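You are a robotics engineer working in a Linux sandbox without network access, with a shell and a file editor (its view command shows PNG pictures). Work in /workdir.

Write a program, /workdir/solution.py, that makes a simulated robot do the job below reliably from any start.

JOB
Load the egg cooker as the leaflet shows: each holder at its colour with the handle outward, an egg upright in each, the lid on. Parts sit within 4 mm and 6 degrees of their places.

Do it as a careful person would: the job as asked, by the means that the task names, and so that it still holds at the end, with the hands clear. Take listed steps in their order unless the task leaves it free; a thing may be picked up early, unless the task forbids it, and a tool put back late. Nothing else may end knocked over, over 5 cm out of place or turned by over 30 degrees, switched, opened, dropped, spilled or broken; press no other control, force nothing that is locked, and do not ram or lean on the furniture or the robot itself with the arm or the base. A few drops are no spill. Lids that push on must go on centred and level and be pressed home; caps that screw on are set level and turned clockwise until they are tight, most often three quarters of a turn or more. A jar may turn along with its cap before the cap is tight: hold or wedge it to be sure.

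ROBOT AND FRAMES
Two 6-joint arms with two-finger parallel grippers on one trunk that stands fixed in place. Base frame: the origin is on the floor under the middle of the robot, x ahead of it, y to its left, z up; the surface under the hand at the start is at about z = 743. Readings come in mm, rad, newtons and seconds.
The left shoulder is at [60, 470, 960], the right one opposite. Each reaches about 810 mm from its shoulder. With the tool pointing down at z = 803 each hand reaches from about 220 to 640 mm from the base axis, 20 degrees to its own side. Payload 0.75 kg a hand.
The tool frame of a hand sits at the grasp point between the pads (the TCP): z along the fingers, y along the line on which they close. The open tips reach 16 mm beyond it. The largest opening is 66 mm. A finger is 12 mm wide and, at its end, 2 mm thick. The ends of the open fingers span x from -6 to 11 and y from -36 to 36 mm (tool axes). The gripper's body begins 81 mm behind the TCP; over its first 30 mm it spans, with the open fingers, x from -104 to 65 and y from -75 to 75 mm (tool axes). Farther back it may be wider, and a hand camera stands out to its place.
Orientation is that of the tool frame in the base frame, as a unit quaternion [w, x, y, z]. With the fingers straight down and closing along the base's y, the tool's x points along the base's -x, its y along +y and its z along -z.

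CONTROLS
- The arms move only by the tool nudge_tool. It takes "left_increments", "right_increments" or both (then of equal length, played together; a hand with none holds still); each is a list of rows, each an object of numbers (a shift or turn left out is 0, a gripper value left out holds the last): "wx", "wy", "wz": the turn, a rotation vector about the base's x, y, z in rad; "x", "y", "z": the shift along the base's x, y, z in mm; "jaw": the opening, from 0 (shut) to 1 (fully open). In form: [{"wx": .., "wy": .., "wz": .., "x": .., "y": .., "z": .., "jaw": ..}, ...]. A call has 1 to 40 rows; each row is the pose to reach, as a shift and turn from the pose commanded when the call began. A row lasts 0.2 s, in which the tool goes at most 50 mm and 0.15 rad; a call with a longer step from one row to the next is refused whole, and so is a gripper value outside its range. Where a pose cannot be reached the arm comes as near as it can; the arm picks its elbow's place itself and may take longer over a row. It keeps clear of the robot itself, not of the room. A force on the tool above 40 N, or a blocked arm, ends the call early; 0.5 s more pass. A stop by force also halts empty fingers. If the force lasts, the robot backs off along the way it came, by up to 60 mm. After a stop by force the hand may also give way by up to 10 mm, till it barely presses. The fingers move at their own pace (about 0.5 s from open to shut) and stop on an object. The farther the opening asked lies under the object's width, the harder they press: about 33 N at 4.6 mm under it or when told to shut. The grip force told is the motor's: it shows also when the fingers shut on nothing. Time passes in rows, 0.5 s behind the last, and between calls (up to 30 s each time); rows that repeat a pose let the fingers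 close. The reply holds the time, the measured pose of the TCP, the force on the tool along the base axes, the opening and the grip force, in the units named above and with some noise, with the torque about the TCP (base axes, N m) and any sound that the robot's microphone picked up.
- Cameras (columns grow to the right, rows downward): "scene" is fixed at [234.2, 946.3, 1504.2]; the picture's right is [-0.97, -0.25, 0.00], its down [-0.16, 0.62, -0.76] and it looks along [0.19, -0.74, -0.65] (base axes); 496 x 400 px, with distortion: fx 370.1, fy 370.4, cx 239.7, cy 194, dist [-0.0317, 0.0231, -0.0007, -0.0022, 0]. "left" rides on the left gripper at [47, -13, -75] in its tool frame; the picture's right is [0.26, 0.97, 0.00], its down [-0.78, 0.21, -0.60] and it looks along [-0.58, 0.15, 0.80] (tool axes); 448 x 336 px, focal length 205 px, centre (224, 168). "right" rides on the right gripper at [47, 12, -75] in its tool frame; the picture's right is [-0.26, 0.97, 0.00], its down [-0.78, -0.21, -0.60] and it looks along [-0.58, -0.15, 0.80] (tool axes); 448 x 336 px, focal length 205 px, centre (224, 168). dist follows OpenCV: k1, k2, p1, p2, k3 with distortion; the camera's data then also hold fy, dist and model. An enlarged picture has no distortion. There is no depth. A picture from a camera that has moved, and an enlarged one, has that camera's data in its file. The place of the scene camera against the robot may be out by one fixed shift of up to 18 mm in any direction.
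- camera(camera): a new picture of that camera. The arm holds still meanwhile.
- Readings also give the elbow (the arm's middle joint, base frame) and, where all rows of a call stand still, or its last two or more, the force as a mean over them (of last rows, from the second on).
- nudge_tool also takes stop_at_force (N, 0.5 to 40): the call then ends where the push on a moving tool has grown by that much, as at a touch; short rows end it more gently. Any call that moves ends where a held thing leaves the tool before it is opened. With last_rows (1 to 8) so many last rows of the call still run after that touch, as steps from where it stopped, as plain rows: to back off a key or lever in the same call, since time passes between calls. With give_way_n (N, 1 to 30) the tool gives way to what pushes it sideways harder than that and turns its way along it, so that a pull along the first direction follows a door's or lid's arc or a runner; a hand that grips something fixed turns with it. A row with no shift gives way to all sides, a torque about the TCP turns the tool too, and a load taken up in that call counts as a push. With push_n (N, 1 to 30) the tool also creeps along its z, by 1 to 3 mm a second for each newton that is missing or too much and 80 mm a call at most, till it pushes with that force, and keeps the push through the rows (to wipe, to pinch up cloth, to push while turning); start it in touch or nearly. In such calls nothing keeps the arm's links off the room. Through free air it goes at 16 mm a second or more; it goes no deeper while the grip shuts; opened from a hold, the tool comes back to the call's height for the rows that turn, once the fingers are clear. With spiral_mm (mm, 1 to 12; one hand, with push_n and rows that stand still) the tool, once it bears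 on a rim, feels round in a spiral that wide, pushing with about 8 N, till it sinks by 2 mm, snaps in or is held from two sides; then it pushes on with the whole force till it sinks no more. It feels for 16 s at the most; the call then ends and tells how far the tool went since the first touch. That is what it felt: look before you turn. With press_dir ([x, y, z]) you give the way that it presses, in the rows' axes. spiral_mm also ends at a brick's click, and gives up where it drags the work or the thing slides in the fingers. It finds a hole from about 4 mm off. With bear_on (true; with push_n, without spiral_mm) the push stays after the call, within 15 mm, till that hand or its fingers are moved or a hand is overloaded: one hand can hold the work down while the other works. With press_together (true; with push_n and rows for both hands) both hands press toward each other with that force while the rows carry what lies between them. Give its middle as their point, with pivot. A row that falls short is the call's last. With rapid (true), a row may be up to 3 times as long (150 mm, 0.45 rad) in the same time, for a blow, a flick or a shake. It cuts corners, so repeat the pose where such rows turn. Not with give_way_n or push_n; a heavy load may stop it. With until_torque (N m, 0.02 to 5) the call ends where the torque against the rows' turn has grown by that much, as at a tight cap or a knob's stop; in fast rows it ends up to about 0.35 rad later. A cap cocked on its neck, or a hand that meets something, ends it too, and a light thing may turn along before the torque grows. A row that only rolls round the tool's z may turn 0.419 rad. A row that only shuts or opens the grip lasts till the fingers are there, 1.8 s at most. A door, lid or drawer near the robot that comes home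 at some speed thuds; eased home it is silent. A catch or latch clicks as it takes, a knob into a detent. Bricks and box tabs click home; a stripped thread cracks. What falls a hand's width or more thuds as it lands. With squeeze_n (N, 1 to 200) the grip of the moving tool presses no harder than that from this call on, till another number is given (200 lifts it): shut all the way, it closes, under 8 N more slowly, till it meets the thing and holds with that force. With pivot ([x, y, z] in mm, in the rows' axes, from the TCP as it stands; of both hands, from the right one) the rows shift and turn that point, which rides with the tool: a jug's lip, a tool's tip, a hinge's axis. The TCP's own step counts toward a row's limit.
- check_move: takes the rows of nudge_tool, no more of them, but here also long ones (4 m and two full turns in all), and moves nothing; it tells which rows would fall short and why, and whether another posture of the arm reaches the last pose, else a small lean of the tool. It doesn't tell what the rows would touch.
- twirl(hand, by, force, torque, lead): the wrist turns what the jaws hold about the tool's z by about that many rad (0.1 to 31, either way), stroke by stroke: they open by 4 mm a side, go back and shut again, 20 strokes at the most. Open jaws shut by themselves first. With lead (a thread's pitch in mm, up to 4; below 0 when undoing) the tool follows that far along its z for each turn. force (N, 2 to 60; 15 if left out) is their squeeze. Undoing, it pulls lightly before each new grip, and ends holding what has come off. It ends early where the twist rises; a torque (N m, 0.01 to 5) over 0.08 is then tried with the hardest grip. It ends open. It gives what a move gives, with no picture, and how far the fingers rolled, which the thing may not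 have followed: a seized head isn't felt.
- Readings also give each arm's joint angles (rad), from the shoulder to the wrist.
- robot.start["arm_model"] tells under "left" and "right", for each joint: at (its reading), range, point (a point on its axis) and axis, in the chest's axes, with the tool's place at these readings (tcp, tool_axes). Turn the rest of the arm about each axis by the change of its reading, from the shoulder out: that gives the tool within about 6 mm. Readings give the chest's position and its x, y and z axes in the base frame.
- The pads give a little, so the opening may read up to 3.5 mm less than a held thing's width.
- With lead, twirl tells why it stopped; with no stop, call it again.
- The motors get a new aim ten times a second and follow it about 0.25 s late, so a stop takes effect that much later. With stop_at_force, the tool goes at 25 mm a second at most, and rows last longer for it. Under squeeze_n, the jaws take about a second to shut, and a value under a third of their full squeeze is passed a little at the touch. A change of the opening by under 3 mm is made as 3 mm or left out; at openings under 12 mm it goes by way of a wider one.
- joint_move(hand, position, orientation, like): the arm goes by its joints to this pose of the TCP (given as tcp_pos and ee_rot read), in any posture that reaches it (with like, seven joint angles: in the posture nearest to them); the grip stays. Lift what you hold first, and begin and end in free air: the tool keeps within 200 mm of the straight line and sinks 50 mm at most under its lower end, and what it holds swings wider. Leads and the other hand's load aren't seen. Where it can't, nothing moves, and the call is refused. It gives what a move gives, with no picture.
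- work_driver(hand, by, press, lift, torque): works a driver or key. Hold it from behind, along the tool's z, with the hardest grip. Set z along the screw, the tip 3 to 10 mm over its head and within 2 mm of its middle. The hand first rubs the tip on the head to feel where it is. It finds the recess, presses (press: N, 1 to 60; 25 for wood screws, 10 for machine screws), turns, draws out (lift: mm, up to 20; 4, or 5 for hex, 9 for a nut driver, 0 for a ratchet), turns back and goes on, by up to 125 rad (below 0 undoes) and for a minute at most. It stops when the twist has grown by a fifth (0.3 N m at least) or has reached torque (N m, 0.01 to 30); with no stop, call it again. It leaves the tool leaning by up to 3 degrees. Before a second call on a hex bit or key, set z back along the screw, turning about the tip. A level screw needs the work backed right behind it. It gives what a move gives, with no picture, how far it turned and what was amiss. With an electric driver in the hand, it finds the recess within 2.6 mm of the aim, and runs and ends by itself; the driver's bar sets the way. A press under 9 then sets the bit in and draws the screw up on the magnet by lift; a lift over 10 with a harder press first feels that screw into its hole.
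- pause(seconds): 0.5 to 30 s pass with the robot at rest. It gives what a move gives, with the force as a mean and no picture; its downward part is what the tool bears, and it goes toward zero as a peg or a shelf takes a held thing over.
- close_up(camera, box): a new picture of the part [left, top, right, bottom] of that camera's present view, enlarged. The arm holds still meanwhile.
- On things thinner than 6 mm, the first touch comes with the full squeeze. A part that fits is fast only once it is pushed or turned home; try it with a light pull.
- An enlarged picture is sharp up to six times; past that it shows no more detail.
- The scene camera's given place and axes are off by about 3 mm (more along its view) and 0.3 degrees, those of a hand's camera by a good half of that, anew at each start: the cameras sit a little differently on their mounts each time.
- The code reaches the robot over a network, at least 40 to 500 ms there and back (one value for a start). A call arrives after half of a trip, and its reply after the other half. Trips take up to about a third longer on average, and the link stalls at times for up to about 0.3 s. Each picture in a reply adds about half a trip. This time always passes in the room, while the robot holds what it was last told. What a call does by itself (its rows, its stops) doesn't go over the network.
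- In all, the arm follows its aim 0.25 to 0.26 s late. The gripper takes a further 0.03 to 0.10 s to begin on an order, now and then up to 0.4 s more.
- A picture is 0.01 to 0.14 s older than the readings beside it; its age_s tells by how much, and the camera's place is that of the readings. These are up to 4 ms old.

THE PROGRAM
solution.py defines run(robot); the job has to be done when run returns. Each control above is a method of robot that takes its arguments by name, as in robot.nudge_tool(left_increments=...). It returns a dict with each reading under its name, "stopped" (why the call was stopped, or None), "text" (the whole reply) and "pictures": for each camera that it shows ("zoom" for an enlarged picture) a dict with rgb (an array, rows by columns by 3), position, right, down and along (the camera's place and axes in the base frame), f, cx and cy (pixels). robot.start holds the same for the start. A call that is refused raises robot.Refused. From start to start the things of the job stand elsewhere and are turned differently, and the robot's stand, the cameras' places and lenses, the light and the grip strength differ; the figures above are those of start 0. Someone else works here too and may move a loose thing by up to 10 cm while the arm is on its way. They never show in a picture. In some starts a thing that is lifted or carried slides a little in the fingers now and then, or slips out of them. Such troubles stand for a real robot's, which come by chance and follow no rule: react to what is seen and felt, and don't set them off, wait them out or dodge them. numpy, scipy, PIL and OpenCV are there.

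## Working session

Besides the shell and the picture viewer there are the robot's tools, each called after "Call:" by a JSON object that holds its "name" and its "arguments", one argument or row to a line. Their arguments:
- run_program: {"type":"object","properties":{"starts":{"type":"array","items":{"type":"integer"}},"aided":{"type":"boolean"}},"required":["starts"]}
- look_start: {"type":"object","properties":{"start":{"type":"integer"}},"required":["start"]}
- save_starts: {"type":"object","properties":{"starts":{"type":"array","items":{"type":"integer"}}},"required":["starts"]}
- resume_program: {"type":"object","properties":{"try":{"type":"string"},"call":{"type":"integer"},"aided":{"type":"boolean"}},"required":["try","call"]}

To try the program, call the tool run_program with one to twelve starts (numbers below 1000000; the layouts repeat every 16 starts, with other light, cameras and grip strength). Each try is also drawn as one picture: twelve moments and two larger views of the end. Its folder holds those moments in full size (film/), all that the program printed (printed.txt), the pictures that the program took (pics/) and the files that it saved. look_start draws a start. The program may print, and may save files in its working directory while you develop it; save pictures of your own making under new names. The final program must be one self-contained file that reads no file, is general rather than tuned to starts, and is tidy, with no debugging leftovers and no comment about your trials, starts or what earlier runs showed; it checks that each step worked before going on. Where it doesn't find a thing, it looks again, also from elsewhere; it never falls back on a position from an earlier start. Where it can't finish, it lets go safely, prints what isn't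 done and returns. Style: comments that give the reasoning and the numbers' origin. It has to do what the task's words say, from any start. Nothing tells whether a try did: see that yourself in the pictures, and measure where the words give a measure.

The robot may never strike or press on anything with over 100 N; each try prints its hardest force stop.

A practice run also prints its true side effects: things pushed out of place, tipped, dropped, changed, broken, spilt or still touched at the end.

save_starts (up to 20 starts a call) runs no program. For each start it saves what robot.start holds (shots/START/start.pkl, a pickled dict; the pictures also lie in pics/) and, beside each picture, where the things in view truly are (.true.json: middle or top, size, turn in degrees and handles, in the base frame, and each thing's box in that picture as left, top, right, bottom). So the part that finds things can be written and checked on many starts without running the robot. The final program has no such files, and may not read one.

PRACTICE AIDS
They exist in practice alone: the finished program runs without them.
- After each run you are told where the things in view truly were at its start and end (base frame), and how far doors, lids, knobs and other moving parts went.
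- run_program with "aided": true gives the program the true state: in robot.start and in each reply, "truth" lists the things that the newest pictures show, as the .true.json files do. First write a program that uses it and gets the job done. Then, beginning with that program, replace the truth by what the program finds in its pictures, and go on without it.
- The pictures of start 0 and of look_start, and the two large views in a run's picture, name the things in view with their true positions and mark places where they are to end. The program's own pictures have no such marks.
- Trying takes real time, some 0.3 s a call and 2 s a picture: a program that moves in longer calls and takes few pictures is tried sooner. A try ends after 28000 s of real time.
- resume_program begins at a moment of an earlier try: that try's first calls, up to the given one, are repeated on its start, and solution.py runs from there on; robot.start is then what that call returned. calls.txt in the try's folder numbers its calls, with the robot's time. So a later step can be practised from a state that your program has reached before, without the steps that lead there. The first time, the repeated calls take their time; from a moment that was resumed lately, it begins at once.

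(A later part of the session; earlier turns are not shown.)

```bash
cd /workdir && cat parts/7_look.py parts/8_transfer.py
```

```text
# ------------------------------------------------------------------------------------- looking

WANTED = {COOKER: 1, LEAFLET: 1, GUARD: 1, GRID: 1, LID: 1, BOARD: 1, EGG: 6, HOLDER: 6}
CELLS = [(x, side) for side in (1, -1) for x in COLUMNS]    # the leaflet fills the far row first


class Lookout:
    """Finds the things and keeps track of them, with the scene's and the hands' cameras."""

    def __init__(self, robot, planner):
        self.planner, self.world, self.arms = planner, planner.world, planner.arms
        self.scene = Camera(robot, "scene", self.world.belief, None, doubt(10, 10, 0.3, 0.3))
        self.marks = {cell: Counter() for cell in CELLS}    # the colours read on the rim

    def overview(self, points, per_mm):
        """The scene camera's picture of the points, without what the arms hide."""
        view = self.scene.view(points, per_mm)
        for arm in self.arms:
            arm.hide(view)
        return view

    def tour(self, point, count, arms=None):
        """Pictures of a point by the nearest hand, from postures that differ widely."""
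        for arm in sorted(arms or self.arms, key=lambda arm: norm(arm.shoulder - point)):
            postures = self.planner.viewpoints(arm, point)
            postures = postures[np.abs(postures[:, 5]) < 2.4]
            if len(postures):
                novelty = np.full(len(postures), np.inf)
                for _ in range(count):
                    posture = postures[novelty.argmax()]
                    novelty = np.minimum(novelty, norm(postures - posture, axis=1))
                    self.planner.travel(arm, posture, 66)
                    yield arm.look()
                return

    def take_in(self, view, but=None):
        """Correct the estimates by all that a picture shows; returns what it should show but
        does not."""
        absent = []
        for thing in self.planner.others(but):
            share = self.world.share_in_view(view, thing) if thing.shape is not LEAFLET else 0
            if share > 0.2 and self.world.observe(view, thing):
                if thing.shape is COOKER:
                    self.read_marks(view, thing)
            elif share > 0.7:
                debug_say("absent", thing, round(share, 2), round(norm(view.camera.pose[:3, 3] - thing.middle)))  # DEBUG
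                absent.append(thing)
        return absent

    def confirm(self, view, thing):
        """Whether the thing is seen.  What is round it comes first, since that fixes the camera."""
        self.take_in(view, thing)
        return self.world.observe(view, thing, nudged=True)

    def look_again(self, thing):
        """Look for the thing from other sides, and forget it if it is not there."""
        if any(self.confirm(view, thing) for view in self.tour(thing.middle, 3)):
            return True
        self.world.forget(thing)
        return False

    def read_marks(self, view, cooker):
        pose, blockers = inv(view.camera.pose) @ cooker.pose, self.world.blockers(view, cooker)
        for x, side in CELLS:
            mark, metal = (view.colour(moved(pose @ shift(x, side * MARK_ROW, RIM),
                                             lattice(along, (-2, 2), [0])), blockers)
                           for along in ((-10, -3, 3, 10), (-28, -23, 23, 28)))
            name = colour_name(mark, metal)
            if name:
                self.marks[x, side][name] += 1

    def missing(self):
        return [shape for shape, count in WANTED.items() if len(self.world.all(shape)) < count]

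    def take_stock(self, view, area):
        """Forget the loose things that have gone from their places, and find those missing."""
        world = self.world
        for thing in self.take_in(view):
            inside = (thing.middle[:2] > area[:2]).all() and (thing.middle[:2] < area[2:]).all()
            loose = thing.parent is world.table and thing.shape is not COOKER
            if inside and loose and not world.observe(view, thing, nudged=True):
                world.forget(thing)
        for shape in self.missing():
            world.discover(view, shape, WANTED[shape] - len(world.all(shape)), area)

    def survey(self):
        self.planner.park()
        heights = self.world.height + np.array([-8, 157])
        view = self.overview(lattice(WORK_AREA[::2], WORK_AREA[1::2], heights), 1.0)
        self.take_stock(view, WORK_AREA)
        return view

    def search(self, overview):
        """Look with the hands for what is still missing, first where the overview is blind."""
        spots = lattice(np.arange(230, 860, 40), np.arange(-560, 780, 40), [self.world.height + 20])
        spots = spots[clearance(spots[:, None], self.world.things) > 20]
        doubts = np.where(overview.shows(spots, self.world), 0.05, 1.0)
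        doubts[np.min([norm(spots - arm.shoulder, axis=1) for arm in self.arms], 0) > 830] *= 0.1
        for shape in self.world.vacated.keys() & self.missing():
            doubts[norm(spots - self.world.vacated[shape], axis=1) < 130] += 1
        for _ in range(10):
            if not self.missing():
                break
            nearness = np.exp(-(norm(spots[:, None] - spots, axis=2) / 70) ** 2)
            spot = spots[(nearness @ doubts).argmax()]
            distance = norm(spots - spot, axis=1)
            debug_say("search", spot, [NAMES[s] for s in self.missing()])  # DEBUG
            for view in self.tour(spot, 2):
                self.take_stock(view, np.r_[spot[:2] - 190, spot[:2] + 190])
                doubts[view.shows(spots, self.world) & (distance < 160)] *= 0.25
                if not self.missing():
                    break
            doubts[distance < 70] *= 0.3


# ------------------------------------------------------------------------------- moving things

class Transfer:
    """One arm's handling of one thing, from the grasp to the release."""

    def __init__(self, lookout, arm, thing):
        self.lookout, self.planner, self.world = lookout, lookout.planner, lookout.world
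        self.arm, self.thing = arm, thing
        self.place = self.turn = None   # where the thing is to go, and turned how

    def grasp(self, start, grasp, turn):
        """Go to the thing, looking on the way whether it is still there, and shut the fingers."""
        arm, thing, grasps = self.arm, self.thing, GRASPS[self.thing.shape]
        hold, width = turn @ grasps.poses[grasp], grasps.widths[grasp]
        arm.hold = hold  # DEBUG

        def way():
            return self.planner.way_back(arm, thing.pose @ hold)

        self.planner.travel(arm, arm.inverse(way()[-1]), width + start.gap)
        for steps in ([3, 2], [1], []):
            self.check_table(arm.look())
            if steps:
                arm.follow(arm.inverse(way()[steps]), 20)
        arm.settle(way()[1], TIP[None], start.gap / 6)
        arm.follow(arm.inverse(way()[:1]), 8)
        # A finger that meets a standing egg 1 mm early rolls it by over 2 degrees.
        arm.settle(way()[0], TIP[None], 1.2, way()[0][:3, 1] * (thing.shape is EGG))
        debug_say("at grasp", untwist(inv(way()[0]) @ arm.tool.pose) / doubt(1, 1, 1, 1))  # DEBUG
        arm.grip(0, squeeze_n=grasps.squeeze)
        debug_say("closed", arm.opening, untwist(inv(way()[0]) @ arm.tool.pose) / doubt(1, 1, 1, 1), debug_truth(arm, thing) if thing.shape is EGG else "")  # DEBUG
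        if not max(width - 6, width / 2) < arm.opening < width + 3:
            raise Trouble(f"the fingers shut to {arm.opening} mm instead of on the {thing}")
        tips = arm.tool.pose @ shift(*TIP)      # the fingers have centred the thing between them
        off_centre = (inv(tips) @ way()[0] @ shift(*TIP))[1, 3]
        thing.attach(arm.tool, shift(*-off_centre * tips[:3, 1]) @ thing.pose)
        thing.loosen(np.r_[1, 0.3, 1, np.full(3, 1.5 * DEG)], tips)
        arm.held = thing

    def check_table(self, view):
        """Make sure that nobody has moved the thing or one of its neighbours."""
        thing, world = self.thing, self.world
        doubtful = [other for other in self.lookout.take_in(view, thing)
                    if other.parent is world.table and other.shape in GRASPS
                    and norm(other.middle - thing.middle) < 150]
        if world.share_in_view(view, thing) > 0.3:
            doubtful.insert(0, thing)
        for other in doubtful:
            if not world.observe(view, other, nudged=True) and not self.seen_from_afar(other):
                world.forget(other)
                raise Trouble(f"the {other} is no longer where it was")

    def seen_from_afar(self, thing):
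        return self.lookout.confirm(self.lookout.overview(thing.surroundings(12), 2), thing)

    def check_hold(self, thorough=False):
        """Measure how the thing sits in the fingers, since it may have slid."""
        arm, thing = self.arm, self.thing
        thing.loosen(np.r_[0.5, 0.05, 0.5, np.array([0.3, 1, 0.3]) * DEG], arm.tool.pose @ shift(*TIP))
        seen = self.lookout.confirm(arm.look(), thing)
        if thorough or not seen:
            seen |= self.seen_from_afar(thing)
        debug_say("in hand", seen, arm.opening, untwist(arm.hold @ thing.local) / doubt(1, 1, 1, 1), debug_truth(arm, thing) if thorough else "")  # DEBUG
        return seen

    def lift(self, start):
        arm = self.arm
        arm.follow(arm.nearest_joints(self.planner.way_up(arm, arm.tool.pose, start)[1:]), 12)
        if not self.check_hold():
            raise Trouble(f"the {self.thing} is not seen in the hand")

    def aim_at(self, place):
        arm, thing = self.arm, self.thing
        costs = self.planner.access(arm, thing, place, inv(thing.local)[None], arm.opening + place.gap)
        debug_say("put costs", costs.min())  # DEBUG
        if not np.isfinite(costs.min()):
            raise Trouble(f"the {thing} does not fit its place as it is held")
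        # Of turns that are equally good, take the one that is nearest.
        swing = norm(untwist(inv(place.pose @ place.turns()) @ thing.pose)[:, 3:], axis=1)
        self.place, self.turn = place, place.turns()[(costs[:, 0] + 0.02 * swing).argmin()]

    def tool(self, rise=0.0):
        """The tool's pose that holds the thing so far above its place."""
        return shift(z=rise) @ self.place.pose @ self.turn @ inv(self.thing.local)

    def height(self):
        return self.thing.pose[2, 3] - self.place.pose[2, 3]

    def move_to(self, rise, pace):
        heights = np.linspace(self.height(), rise, 2 + int(abs(self.height() - rise) / 10))[1:]
        self.arm.follow(self.arm.inverse(self.tool(heights)), pace)
        debug_say("down", rise, self.place.error(self.thing), self.arm.reply[self.arm.side + "_wrist_force"])  # DEBUG

    def steady(self, rise):
        self.arm.settle(self.tool(rise), moved(self.thing.local, self.thing.shape.corners[::2]), 1.2)
        debug_say("hover", self.place.error(self.thing))  # DEBUG

    def put(self, place):
        """Carry the thing over the place and lower it into it; where it catches, try again."""
        arm = self.arm
        self.aim_at(place)
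        self.planner.travel(arm, arm.inverse(self.planner.way_up(arm, self.tool(), place)[-1]))
        self.check_hold(thorough=True)
        arm.follow(arm.inverse(self.planner.way_up(arm, self.tool(), place)[:0:-1]), 12)
        for _ in range(4):
            self.check_hold(thorough=True)
            if self.enter() and self.touch_down():
                return self.release()
            self.move_to(place.depth + 8, 8)
        raise Trouble(f"the {self.thing} does not go down into its place")

    def enter(self):
        """Lower the thing past the edge at which a close fit begins."""
        depth = self.place.depth
        self.steady(depth + 6)
        if depth > 15:
            self.move_to(depth - 12, 5)
            self.check_hold()
            if self.height() > depth - 6 or norm(self.place.error(self.thing)[3:5]) > 3:
                return False
            self.move_to(6, 8)
        return True

    def touch_down(self):
        self.steady(4)
        if self.thing.shape is EGG and not self.place.in_cooker:
            # Dragged along the table by 2 mm an egg tips over, so it is let go just above it.
            for rise in (1.5, 1, 0.5, 0):
                if self.height() > 1.8:
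                    self.move_to(rise, 3)
        else:
            self.move_to(0, 3)
            for depth in (2.5, 4.5, 7):     # until the thing stays behind the command
                self.arm.press(self.tool(), depth)
                debug_say("press", depth, self.place.error(self.thing), self.arm.reply[self.arm.side + "_wrist_force"])  # DEBUG
                if self.height() > 2.2 - depth:
                    break
        return self.height() < (5 if self.place.in_cooker else 9)

    def let_go(self, support):
        """Open the fingers as wide as there is room for."""
        arm, thing = self.arm, self.thing
        arm.held = None
        thing.attach(support, thing.pose)
        thing.loosen(doubt(1.5, 1.5, 2, 2), shift(*thing.middle))
        gaps = np.linspace(NARROW_GAP, WIDE_GAP + 2, 7)
        joints = arm.inverse(self.planner.way_back(arm, arm.tool.pose)[:3])
        others = self.planner.others(thing)
        roomy = [arm.room(joints, arm.opening + gap, others).min() > 3 for gap in gaps]
        arm.grip(arm.opening + max(gaps[roomy], default=NARROW_GAP))

    def release(self):
        """Let go, draw back, and see whether the thing has stayed."""
        arm, thing = self.arm, self.thing
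        debug_say("before release", debug_truth(arm, thing) if thing.shape is EGG else "")  # DEBUG
        self.let_go(self.place.parent)
        if not self.place.in_cooker and tilt_of(self.place.pose) == 0:  # the table levels it
            thing.attach(self.world.table, flat(*thing.pose[:2, 3], self.world.height, yaw_of(thing.pose)))
            thing.loosen(doubt(2.5, 0.3, 1.5 if thing.shape is EGG else 0.1, 2))
        way = arm.nearest_joints(self.planner.way_back(arm, arm.tool.pose))
        arm.follow(way[1:3], 10)
        seen = self.lookout.confirm(arm.look(), thing)
        arm.follow(way[3:], 20)
        debug_say("left", seen, self.place.error(thing), debug_truth(arm, thing))  # DEBUG
        if not seen and not self.lookout.look_again(thing):
            raise Trouble(f"the {thing} did not stay where it was put")
```

```bash
cd /workdir && cat parts/9_job.py parts/debug.py dev/t_opt.py dev/ed.py dev/mkresume.py
```

```text
# ------------------------------------------------------------------------------------- the job

STEPS = ([(GUARD, None), (GRID, None)] + [(HOLDER, cell) for cell in CELLS]
         + [(EGG, cell) for cell in CELLS] + [(LID, None)])
ATTEMPTS = 7


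class Job:
    def __init__(self, robot):
        self.world = World()
        self.arms = [Arm(robot, self.world, side) for side in ("left", "right")]
        self.planner = Planner(self.world, self.arms)
        self.lookout = Lookout(robot, self.planner)
        self.loaded = {}    # step: the thing that has been seen to sit in its place

    @property
    def cooker(self):
        if not self.world.all(COOKER):
            raise Trouble("the cooker is not found")
        return self.world.all(COOKER)[0]

    def prepare(self):
        """Find everything, and learn each arm's errors from five pictures of the cooker."""
        for arm in self.arms:
            arm.take_over()
        for arm in self.arms:
            arm.follow([np.r_[arm.joints[0], arm.parked[1:]], arm.parked], 35)
        overview = self.lookout.survey()
        if not self.world.all(COOKER):
            self.lookout.search(self.lookout.survey())
        for arm in self.arms[::-1]:
            for view in self.lookout.tour(self.cooker.pose[:3, 3] + (0, 0, RIM), 5, [arm]):
                self.lookout.take_in(view)
        self.lookout.search(overview)
        debug_say("cooker", self.cooker.pose[:3, 3], yaw_of(self.cooker.pose) / DEG, [dict(m) for m in self.lookout.marks.values()], [dict(t.votes) for t in self.world.all(HOLDER)])  # DEBUG

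    def seat(self, shape, cell):
        """The place that the leaflet shows for a part."""
        floor = FLOOR + GUARD_PLATE
        if shape is GUARD:      # its feet are set in, so the close fit begins at the plate
            return Place(shape, self.cooker, shift(z=FLOOR), RIM - FLOOR - 8)
        if shape is GRID:
            return Place(shape, self.cooker, shift(z=floor), RIM - floor)
        if shape is LID:        # it passes between the handles
            return Place(shape, self.cooker, shift(z=RIM - LID_RIB), 48)
        if shape is EGG:        # it keeps away from the handle's stem for as long as it can
            return Place(shape, self.loaded[HOLDER, cell], shift(z=EGG_IN_RING), 6, (0, -7, 0))
        x, side = cell
        return Place(shape, self.cooker, flat(x, side * ROW, floor, (side - 1) * np.pi / 2), GRID_WALL)

    def goal(self, shape, cell):
        """The place to aim for.  A holder has 2 mm of play in the grid, which has some itself;
        the aim uses up to 0.7 mm of it toward the leaflet's place."""
        place = self.seat(shape, cell)
        if shape is HOLDER:
            grid = self.loaded[GRID, None].local
            square = flat(*grid[:2, 3], 0, wrapped(yaw_of(grid), np.pi)) @ place.local
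            place.local = shift(*np.clip((place.local - square)[:3, 3], -0.7, 0.7)) @ square
        return place

    def misfit(self, step, thing):
        """How much of the tolerance of 4 mm and 6 degrees the thing uses up."""
        error = self.seat(*step).error(thing)
        return max(norm(error[:3]) / 4, norm(error[3:]) / (9 if thing.shape is EGG else 6))

    def part_for(self, shape, cell):
        parts = [thing for thing in self.world.all(shape) if thing not in self.loaded.values()]
        if shape is HOLDER:
            marks = self.lookout.marks[cell]
            parts = [thing for thing in parts if marks[thing.colour] > sum(marks.values()) / 2]
        if not parts:
            raise Trouble(f"the {NAMES[shape]} that comes next is not found")
        # One that is in the cooker already comes first, then the nearest: it may bar the others.
        return min(parts, key=lambda thing: (thing.parent is self.world.table, min(
            norm(thing.pose[:3, 3] - arm.shoulder) for arm in self.arms)))

    def place_of(self, thing, goal):
        """The thing's present place, with the depth from which it has to be lifted straight."""
        if thing.parent is goal.parent:
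            return Place(thing.shape, thing.parent, thing.local, goal.depth)
        raised = thing.shape is EGG and thing.pose[2, 3] > self.world.height + EGG_IN_BOARD / 2
        return Place(thing.shape, thing.parent, thing.local, 10 * raised)

    def bring(self, thing, goal):
        for _ in range(6):
            start = self.place_of(thing, goal)
            arm, grasp, turn, target = self.planner.first_leg(thing, start, goal)
            transfer = Transfer(self.lookout, arm, thing)
            transfer.grasp(start, grasp, turn)
            if target is goal and norm(goal.error(thing)[:3]) < 6:      # it only needs setting right
                transfer.aim_at(goal)
                transfer.touch_down()
                transfer.release()
            else:
                transfer.lift(start)
                transfer.put(target)
            if target is goal:
                return
        raise Trouble(f"the {thing} gets no nearer to its place")

    def set_aside(self, arm):
        """Put the held thing down on the table, standing or else lying."""
        rise = self.planner.cruise() - arm.held.surroundings(0)[:, 2].min()
        if rise > 0:
            arm.follow(arm.nearest_joints(shift(z=np.linspace(0, rise, 8)[1:]) @ arm.tool.pose), 12)
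        transfer = Transfer(self.lookout, arm, arm.held)
        for place in self.planner.stops(arm.held):
            try:
                transfer.aim_at(place)
            except Trouble:
                continue
            return transfer.put(place)
        raise Trouble(f"there is no place to set the {arm.held} down")

    def free_hand(self, arm, goal):
        """After a trouble: see what the hand still holds, put that down, and get clear."""
        thing = arm.held
        if thing:
            arm.grip(0)
            if arm.opening > 2:
                return self.set_aside(arm)
            arm.held = None
            thing.attach(goal.parent, goal.pose)    # over its place it may have fallen into it
            thing.loosen(doubt(3, 3, 6, 3), shift(*thing.middle))
        if arm.tool.pose[2, 3] < self.planner.cruise() + 10:
            arm.grip(arm.opening + 6)
            arm.follow(arm.nearest_joints(self.planner.way_back(arm, arm.tool.pose)[1:]), 15)

    def do(self, step):
        for _ in range(ATTEMPTS):
            try:
                part = self.loaded.pop(step, None) or self.part_for(*step)
                self.bring(part, self.goal(*step))
                debug_say("misfit", self.misfit(step, part), self.seat(*step).error(part))  # DEBUG
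                if self.misfit(step, part) < 0.75:
                    self.loaded[step] = part
                    return
            except Trouble as trouble:
                print("Trying again:", trouble)
                debug_say("TROUBLE", trouble)  # DEBUG
                for arm in self.arms:
                    self.free_hand(arm, self.goal(*step))
                self.lookout.search(self.lookout.survey())
        raise Trouble("gave up")

    def load(self):
        for step in STEPS[len(self.loaded):]:
            self.do(step)
            debug_save(self)  # DEBUG
        self.planner.park()


def run(robot):
    job = Job(robot)
    try:
        job.prepare()
        debug_save(job)  # DEBUG
        job.load()
        debug_end(job)  # DEBUG
    except Trouble as trouble:
        print("Not done:", trouble)
import pickle, time, os
np.set_printoptions(precision=1, suppress=True, linewidth=170)
DBG = dict(n=0, draw=True, cand=False, send=False, fit=True, dir='.')
def overlay(view, items, scale=2):
    im = np.clip(255 * (np.clip(view.image, 0, 255) / 255) ** 0.7, 0, 255).astype(np.uint8)[:, :, ::-1].copy()
    im[view.free == 0] = im[view.free == 0] // 2 + np.uint8([50, 0, 0])
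    im = cv2.resize(im, None, fx=scale, fy=scale, interpolation=cv2.INTER_CUBIC)
    for shape, pose, blockers in items:
        edges = view.visible(shape, pose, blockers)
        if len(edges) < 2: continue
        t, n, f = view.nearest_edges(pose, edges, 3)
        px = view.pixels(moved(pose, edges[:, :3]))
        ok = f & (np.abs(((t - px) * n).sum(1)) < 1.2)
        for p, k in zip(px, ok):
            cv2.circle(im, tuple(int(a) for a in np.round(((p + .5) * scale - .5) * 16)), 18 if scale > 1 else 12, (0, 255, 0) if k else (0, 0, 255), -1, cv2.LINE_AA, 4)
    return im
def debug_fit(view, thing, pose, blockers, quality, hits, step, surprise):
    import sys
    f = sys._getframe(3)
    main = f.f_code.co_name != 'take_in'
    if not main and not DBG.get('all'): return
    DBG['n'] += 1
    if DBG['fit']:
        log(f"   fit#{DBG['n']} {view.camera.name} {thing}: q={quality:.2f} hits={hits} step={step[:3]} {step[3:] / DEG} s={surprise:.0f}")
    if thing.shape is EGG and DBG.get('eggs') and view.image.shape[1] < 600:
        pickle.dump(dict(image=cv2.imencode('.png', np.uint8(view.image.round()))[1], free=cv2.imencode('.png', view.free)[1], focal=view.focal, centre=view.centre, cam=view.camera.pose, name=view.camera.name, pose=pose,
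                         prior=thing.pose, held=type(thing.parent.parent).__name__ == 'Arm', blockers=[(NAMES[s], p) for s, p in blockers]), open(f"egg{DBG['n']:03d}.pkl", 'wb'))
    if DBG['draw']:
        im = overlay(view, [(thing.shape, pose, blockers)], 2 if view.image.shape[1] < 600 else 1)
        if view.image.shape[1] >= 600:
            c = view.pixels(moved(pose, thing.shape.corners)); lo = np.maximum(c.min(0) - 40, 0).astype(int); hi = (c.max(0) + 40).astype(int)
            im = im[lo[1]:max(hi[1], lo[1] + 5), lo[0]:max(hi[0], lo[0] + 5)]
        if im.size: cv2.imwrite(f"{DBG['dir']}/fit{DBG['n']:03d}.jpg", im, [cv2.IMWRITE_JPEG_QUALITY, 85])
def debug_plan(self, thing, taking, leaving, costs, places, target, arm, grasp):
    G = GRASPS[thing.shape]; P = G.poses[grasp]
    debug_say("plan", thing, "take", taking.min(1), "leave", leaving[0].min(1), "->", self.arms[arm].side, round(costs.min(), 1), places[target].pose[:2, 3] if target else "goal",
              "lean/roll", np.arcsin(P[2, :2]) / DEG, "w", G.widths[grasp], "tips", moved(P, TIP)[0], len(places))
def debug_cand(view, shape, pose, quality, hits, needed):
    if DBG['cand']:
        w = view.camera.pose @ pose
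        print(f"      cand {NAMES[shape]} {w[:3, 3]} yaw {yaw_of(w) / DEG:.0f} q={quality:.2f} hits={hits}/{needed:.0f}")
def debug_settle(arm, tool, miss):
    if DBG.get('settle'): print(f"      settle {miss.max():.1f} dq={1000 * (arm.inverse(tool) - arm.joints)}")
def debug_truth(arm, thing):
    if 'truth' not in arm.robot.start: return ''
    c = moved(thing.pose, thing.shape.corners).mean(0)
    t = arm.robot.camera(camera=arm.side).get('truth') or []
    t = [x for x in t if NAMES[thing.shape].split()[-1] == x['name'].split()[-1] and norm(np.array(x['centre']) - c) < 35]
    return f"est {c} tilt {tilt_of(thing.pose) / DEG:.1f} truth " + str([(x['centre'], x['tilt'], x['yaw']) for x in t])
def debug_end(job):
    robot = job.lookout.scene.robot
    if 'truth' not in robot.start: return
    truth = robot.camera(camera='scene')['truth']
    rows = []
    for (shape, cell), thing in job.loaded.items():
        local = {GUARD: (0, 0, 47), GRID: (0, 0, 68), LID: (0, 0, 120)}.get(shape) or (cell[0], cell[1] * (44 if shape is HOLDER else 39), 99 if shape is HOLDER else 76)
        want = moved(job.cooker.pose, np.array([local], float))[0]
        c = [x for x in truth if x['name'].split()[-1] == NAMES[shape].split()[-1] and norm(np.array(x['centre']) - want) < 30]
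        if c: rows.append((shape, np.array(c[0]['centre']) - want, c[0]['tilt']))
    off = np.median([r[1] for r in rows], 0)
    print('END offset', off, *[f"{NAMES[s].split()[-1]}:" + ','.join(f"{norm(e - off):.1f}/{t}" for k, e, t in rows if k is s) for s in (GUARD, GRID, HOLDER, EGG, LID)])
def debug_save(job):
    keep = [(o, o.robot) for o in [job.lookout.scene] + job.arms + [a.camera for a in job.arms]]
    reps = [a.reply for a in job.arms]
    names = {id(v): k for k, v in globals().items() if isinstance(v, Shape) or (isinstance(v, type) and v.__module__ == Job.__module__)}
    def enc(o, memo):
        if isinstance(o, Shape): return ('shape', names[id(o)])
        if id(type(o)) in names:
            if id(o) not in memo:
                memo[id(o)] = None
                memo[id(o)] = (names[id(type(o))], {k: enc(v, memo) for k, v in o.__dict__.items() if k not in ('robot', 'reply')})
            return ('ref', id(o))
        if isinstance(o, (list, tuple)): return (type(o).__name__, [enc(x, memo) for x in o])
        if isinstance(o, Counter): return ('val', o)
        if isinstance(o, dict): return ('dict', [(enc(k, memo), enc(v, memo)) for k, v in o.items()])
        return ('val', o)
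    memo = {}
    pickle.dump((enc(job, memo), memo), open(f"job{len(job.loaded):02d}.pkl", 'wb'))
    log('saved', len(job.loaded), 't =', max(r['time'] for r in reps))
def debug_load(path, robot=None):
    root, memo = pickle.load(open(path, 'rb')) if isinstance(path, str) else pickle.loads(path)
    objs = {k: object.__new__(globals()[v[0]]) for k, v in memo.items()}
    def dec(e):
        k, v = e
        return (globals()[v] if k == 'shape' else objs[v] if k == 'ref' else [dec(x) for x in v] if k == 'list' else tuple(dec(x) for x in v) if k == 'tuple'
                else {dec(a): dec(b) for a, b in v} if k == 'dict' else v)
    for k, (n, d) in memo.items():
        objs[k].__dict__.update({a: dec(b) for a, b in d.items()}); objs[k].robot = robot
    job = dec(root)
    if robot:
        for a in job.arms: a.read(robot.start)
    return job
def log(*a):
    if DBG.get('screen'): print(*a)
    else:
        with open('log.txt', 'a') as f: print(*a, file=f)
def debug_say(*a):
    log(f"[{DBG.get('t', 0):.0f}]", *a)
def debug_send(arm, commands, opening, options):
    r = arm.reply; DBG['t'] = r['time']
    odd = [l for l in r['text'].split('\n') if 'reach' in l or 'stopped' in l or 'sound' in l or 'heard' in l]
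    if DBG['send'] or odd:
        log(f"      send {arm.side} t={r['time']} rows={len(commands)} tcp={arm.tool.pose[:3, 3]} F={r[arm.side + '_wrist_force']} w={arm.opening} g={r[arm.side + '_finger_force']}", odd or '')


DBG.update(settle=False, eggs=True)
def rep(path,old,new,count=1):
    path='/workdir/parts/'+path if not path.startswith('/') else path
    s=open(path).read()
    assert s.count(old)>=1,('not found',old[:60])
    assert count==0 or s.count(old)==count,('count',s.count(old),old[:60])
    open(path,'w').write(s.replace(old,new))
def between(path,start,end,new):
    """replace from `start` up to (not including) `end`"""
    path='/workdir/parts/'+path if not path.startswith('/') else path
    s=open(path).read();assert s.count(start)==1,(s.count(start),start)
    i=s.index(start);j=s.index(end,i+1) if end else len(s)
    open(path,'w').write(s[:i]+new+s[j:])
"""mkresume.py run_folder n [body.py] -> solution.py that resumes from jobNN.pkl"""
import os,sys,re,subprocess,zlib,base64
d,n=sys.argv[1],int(sys.argv[2])
t=float(re.findall(rf'saved {n} t = ([\d.]+)',open(d+('/log.txt' if os.path.exists(d+'/log.txt') else '/printed.txt')).read())[-1])
lines=open(d+'/calls.txt').read().split('\n')
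for l in lines:
    m=re.findall(r'([\d.]+) s',l)
    if m and abs(float(m[0])-t)<2.5: print(l[:110])
blob=base64.b64encode(zlib.compress(open(f'{d}/job{n:02d}.pkl','rb').read())).decode()
body=open(sys.argv[3]).read() if len(sys.argv)>3 else 'def body(job):\n    job.load()\n'
open('/tmp/res.py','w').write(f'''
import zlib,base64
{body}
def run(robot):
    job=debug_load(zlib.decompress(base64.b64decode("{blob}")),robot)
    try: body(job)
    except (Trouble,RuntimeError) as e: print("Not done:",e)
''')
subprocess.run(['python3','/workdir/build.py','/workdir/dev/t_opt.py','/tmp/res.py'])
```

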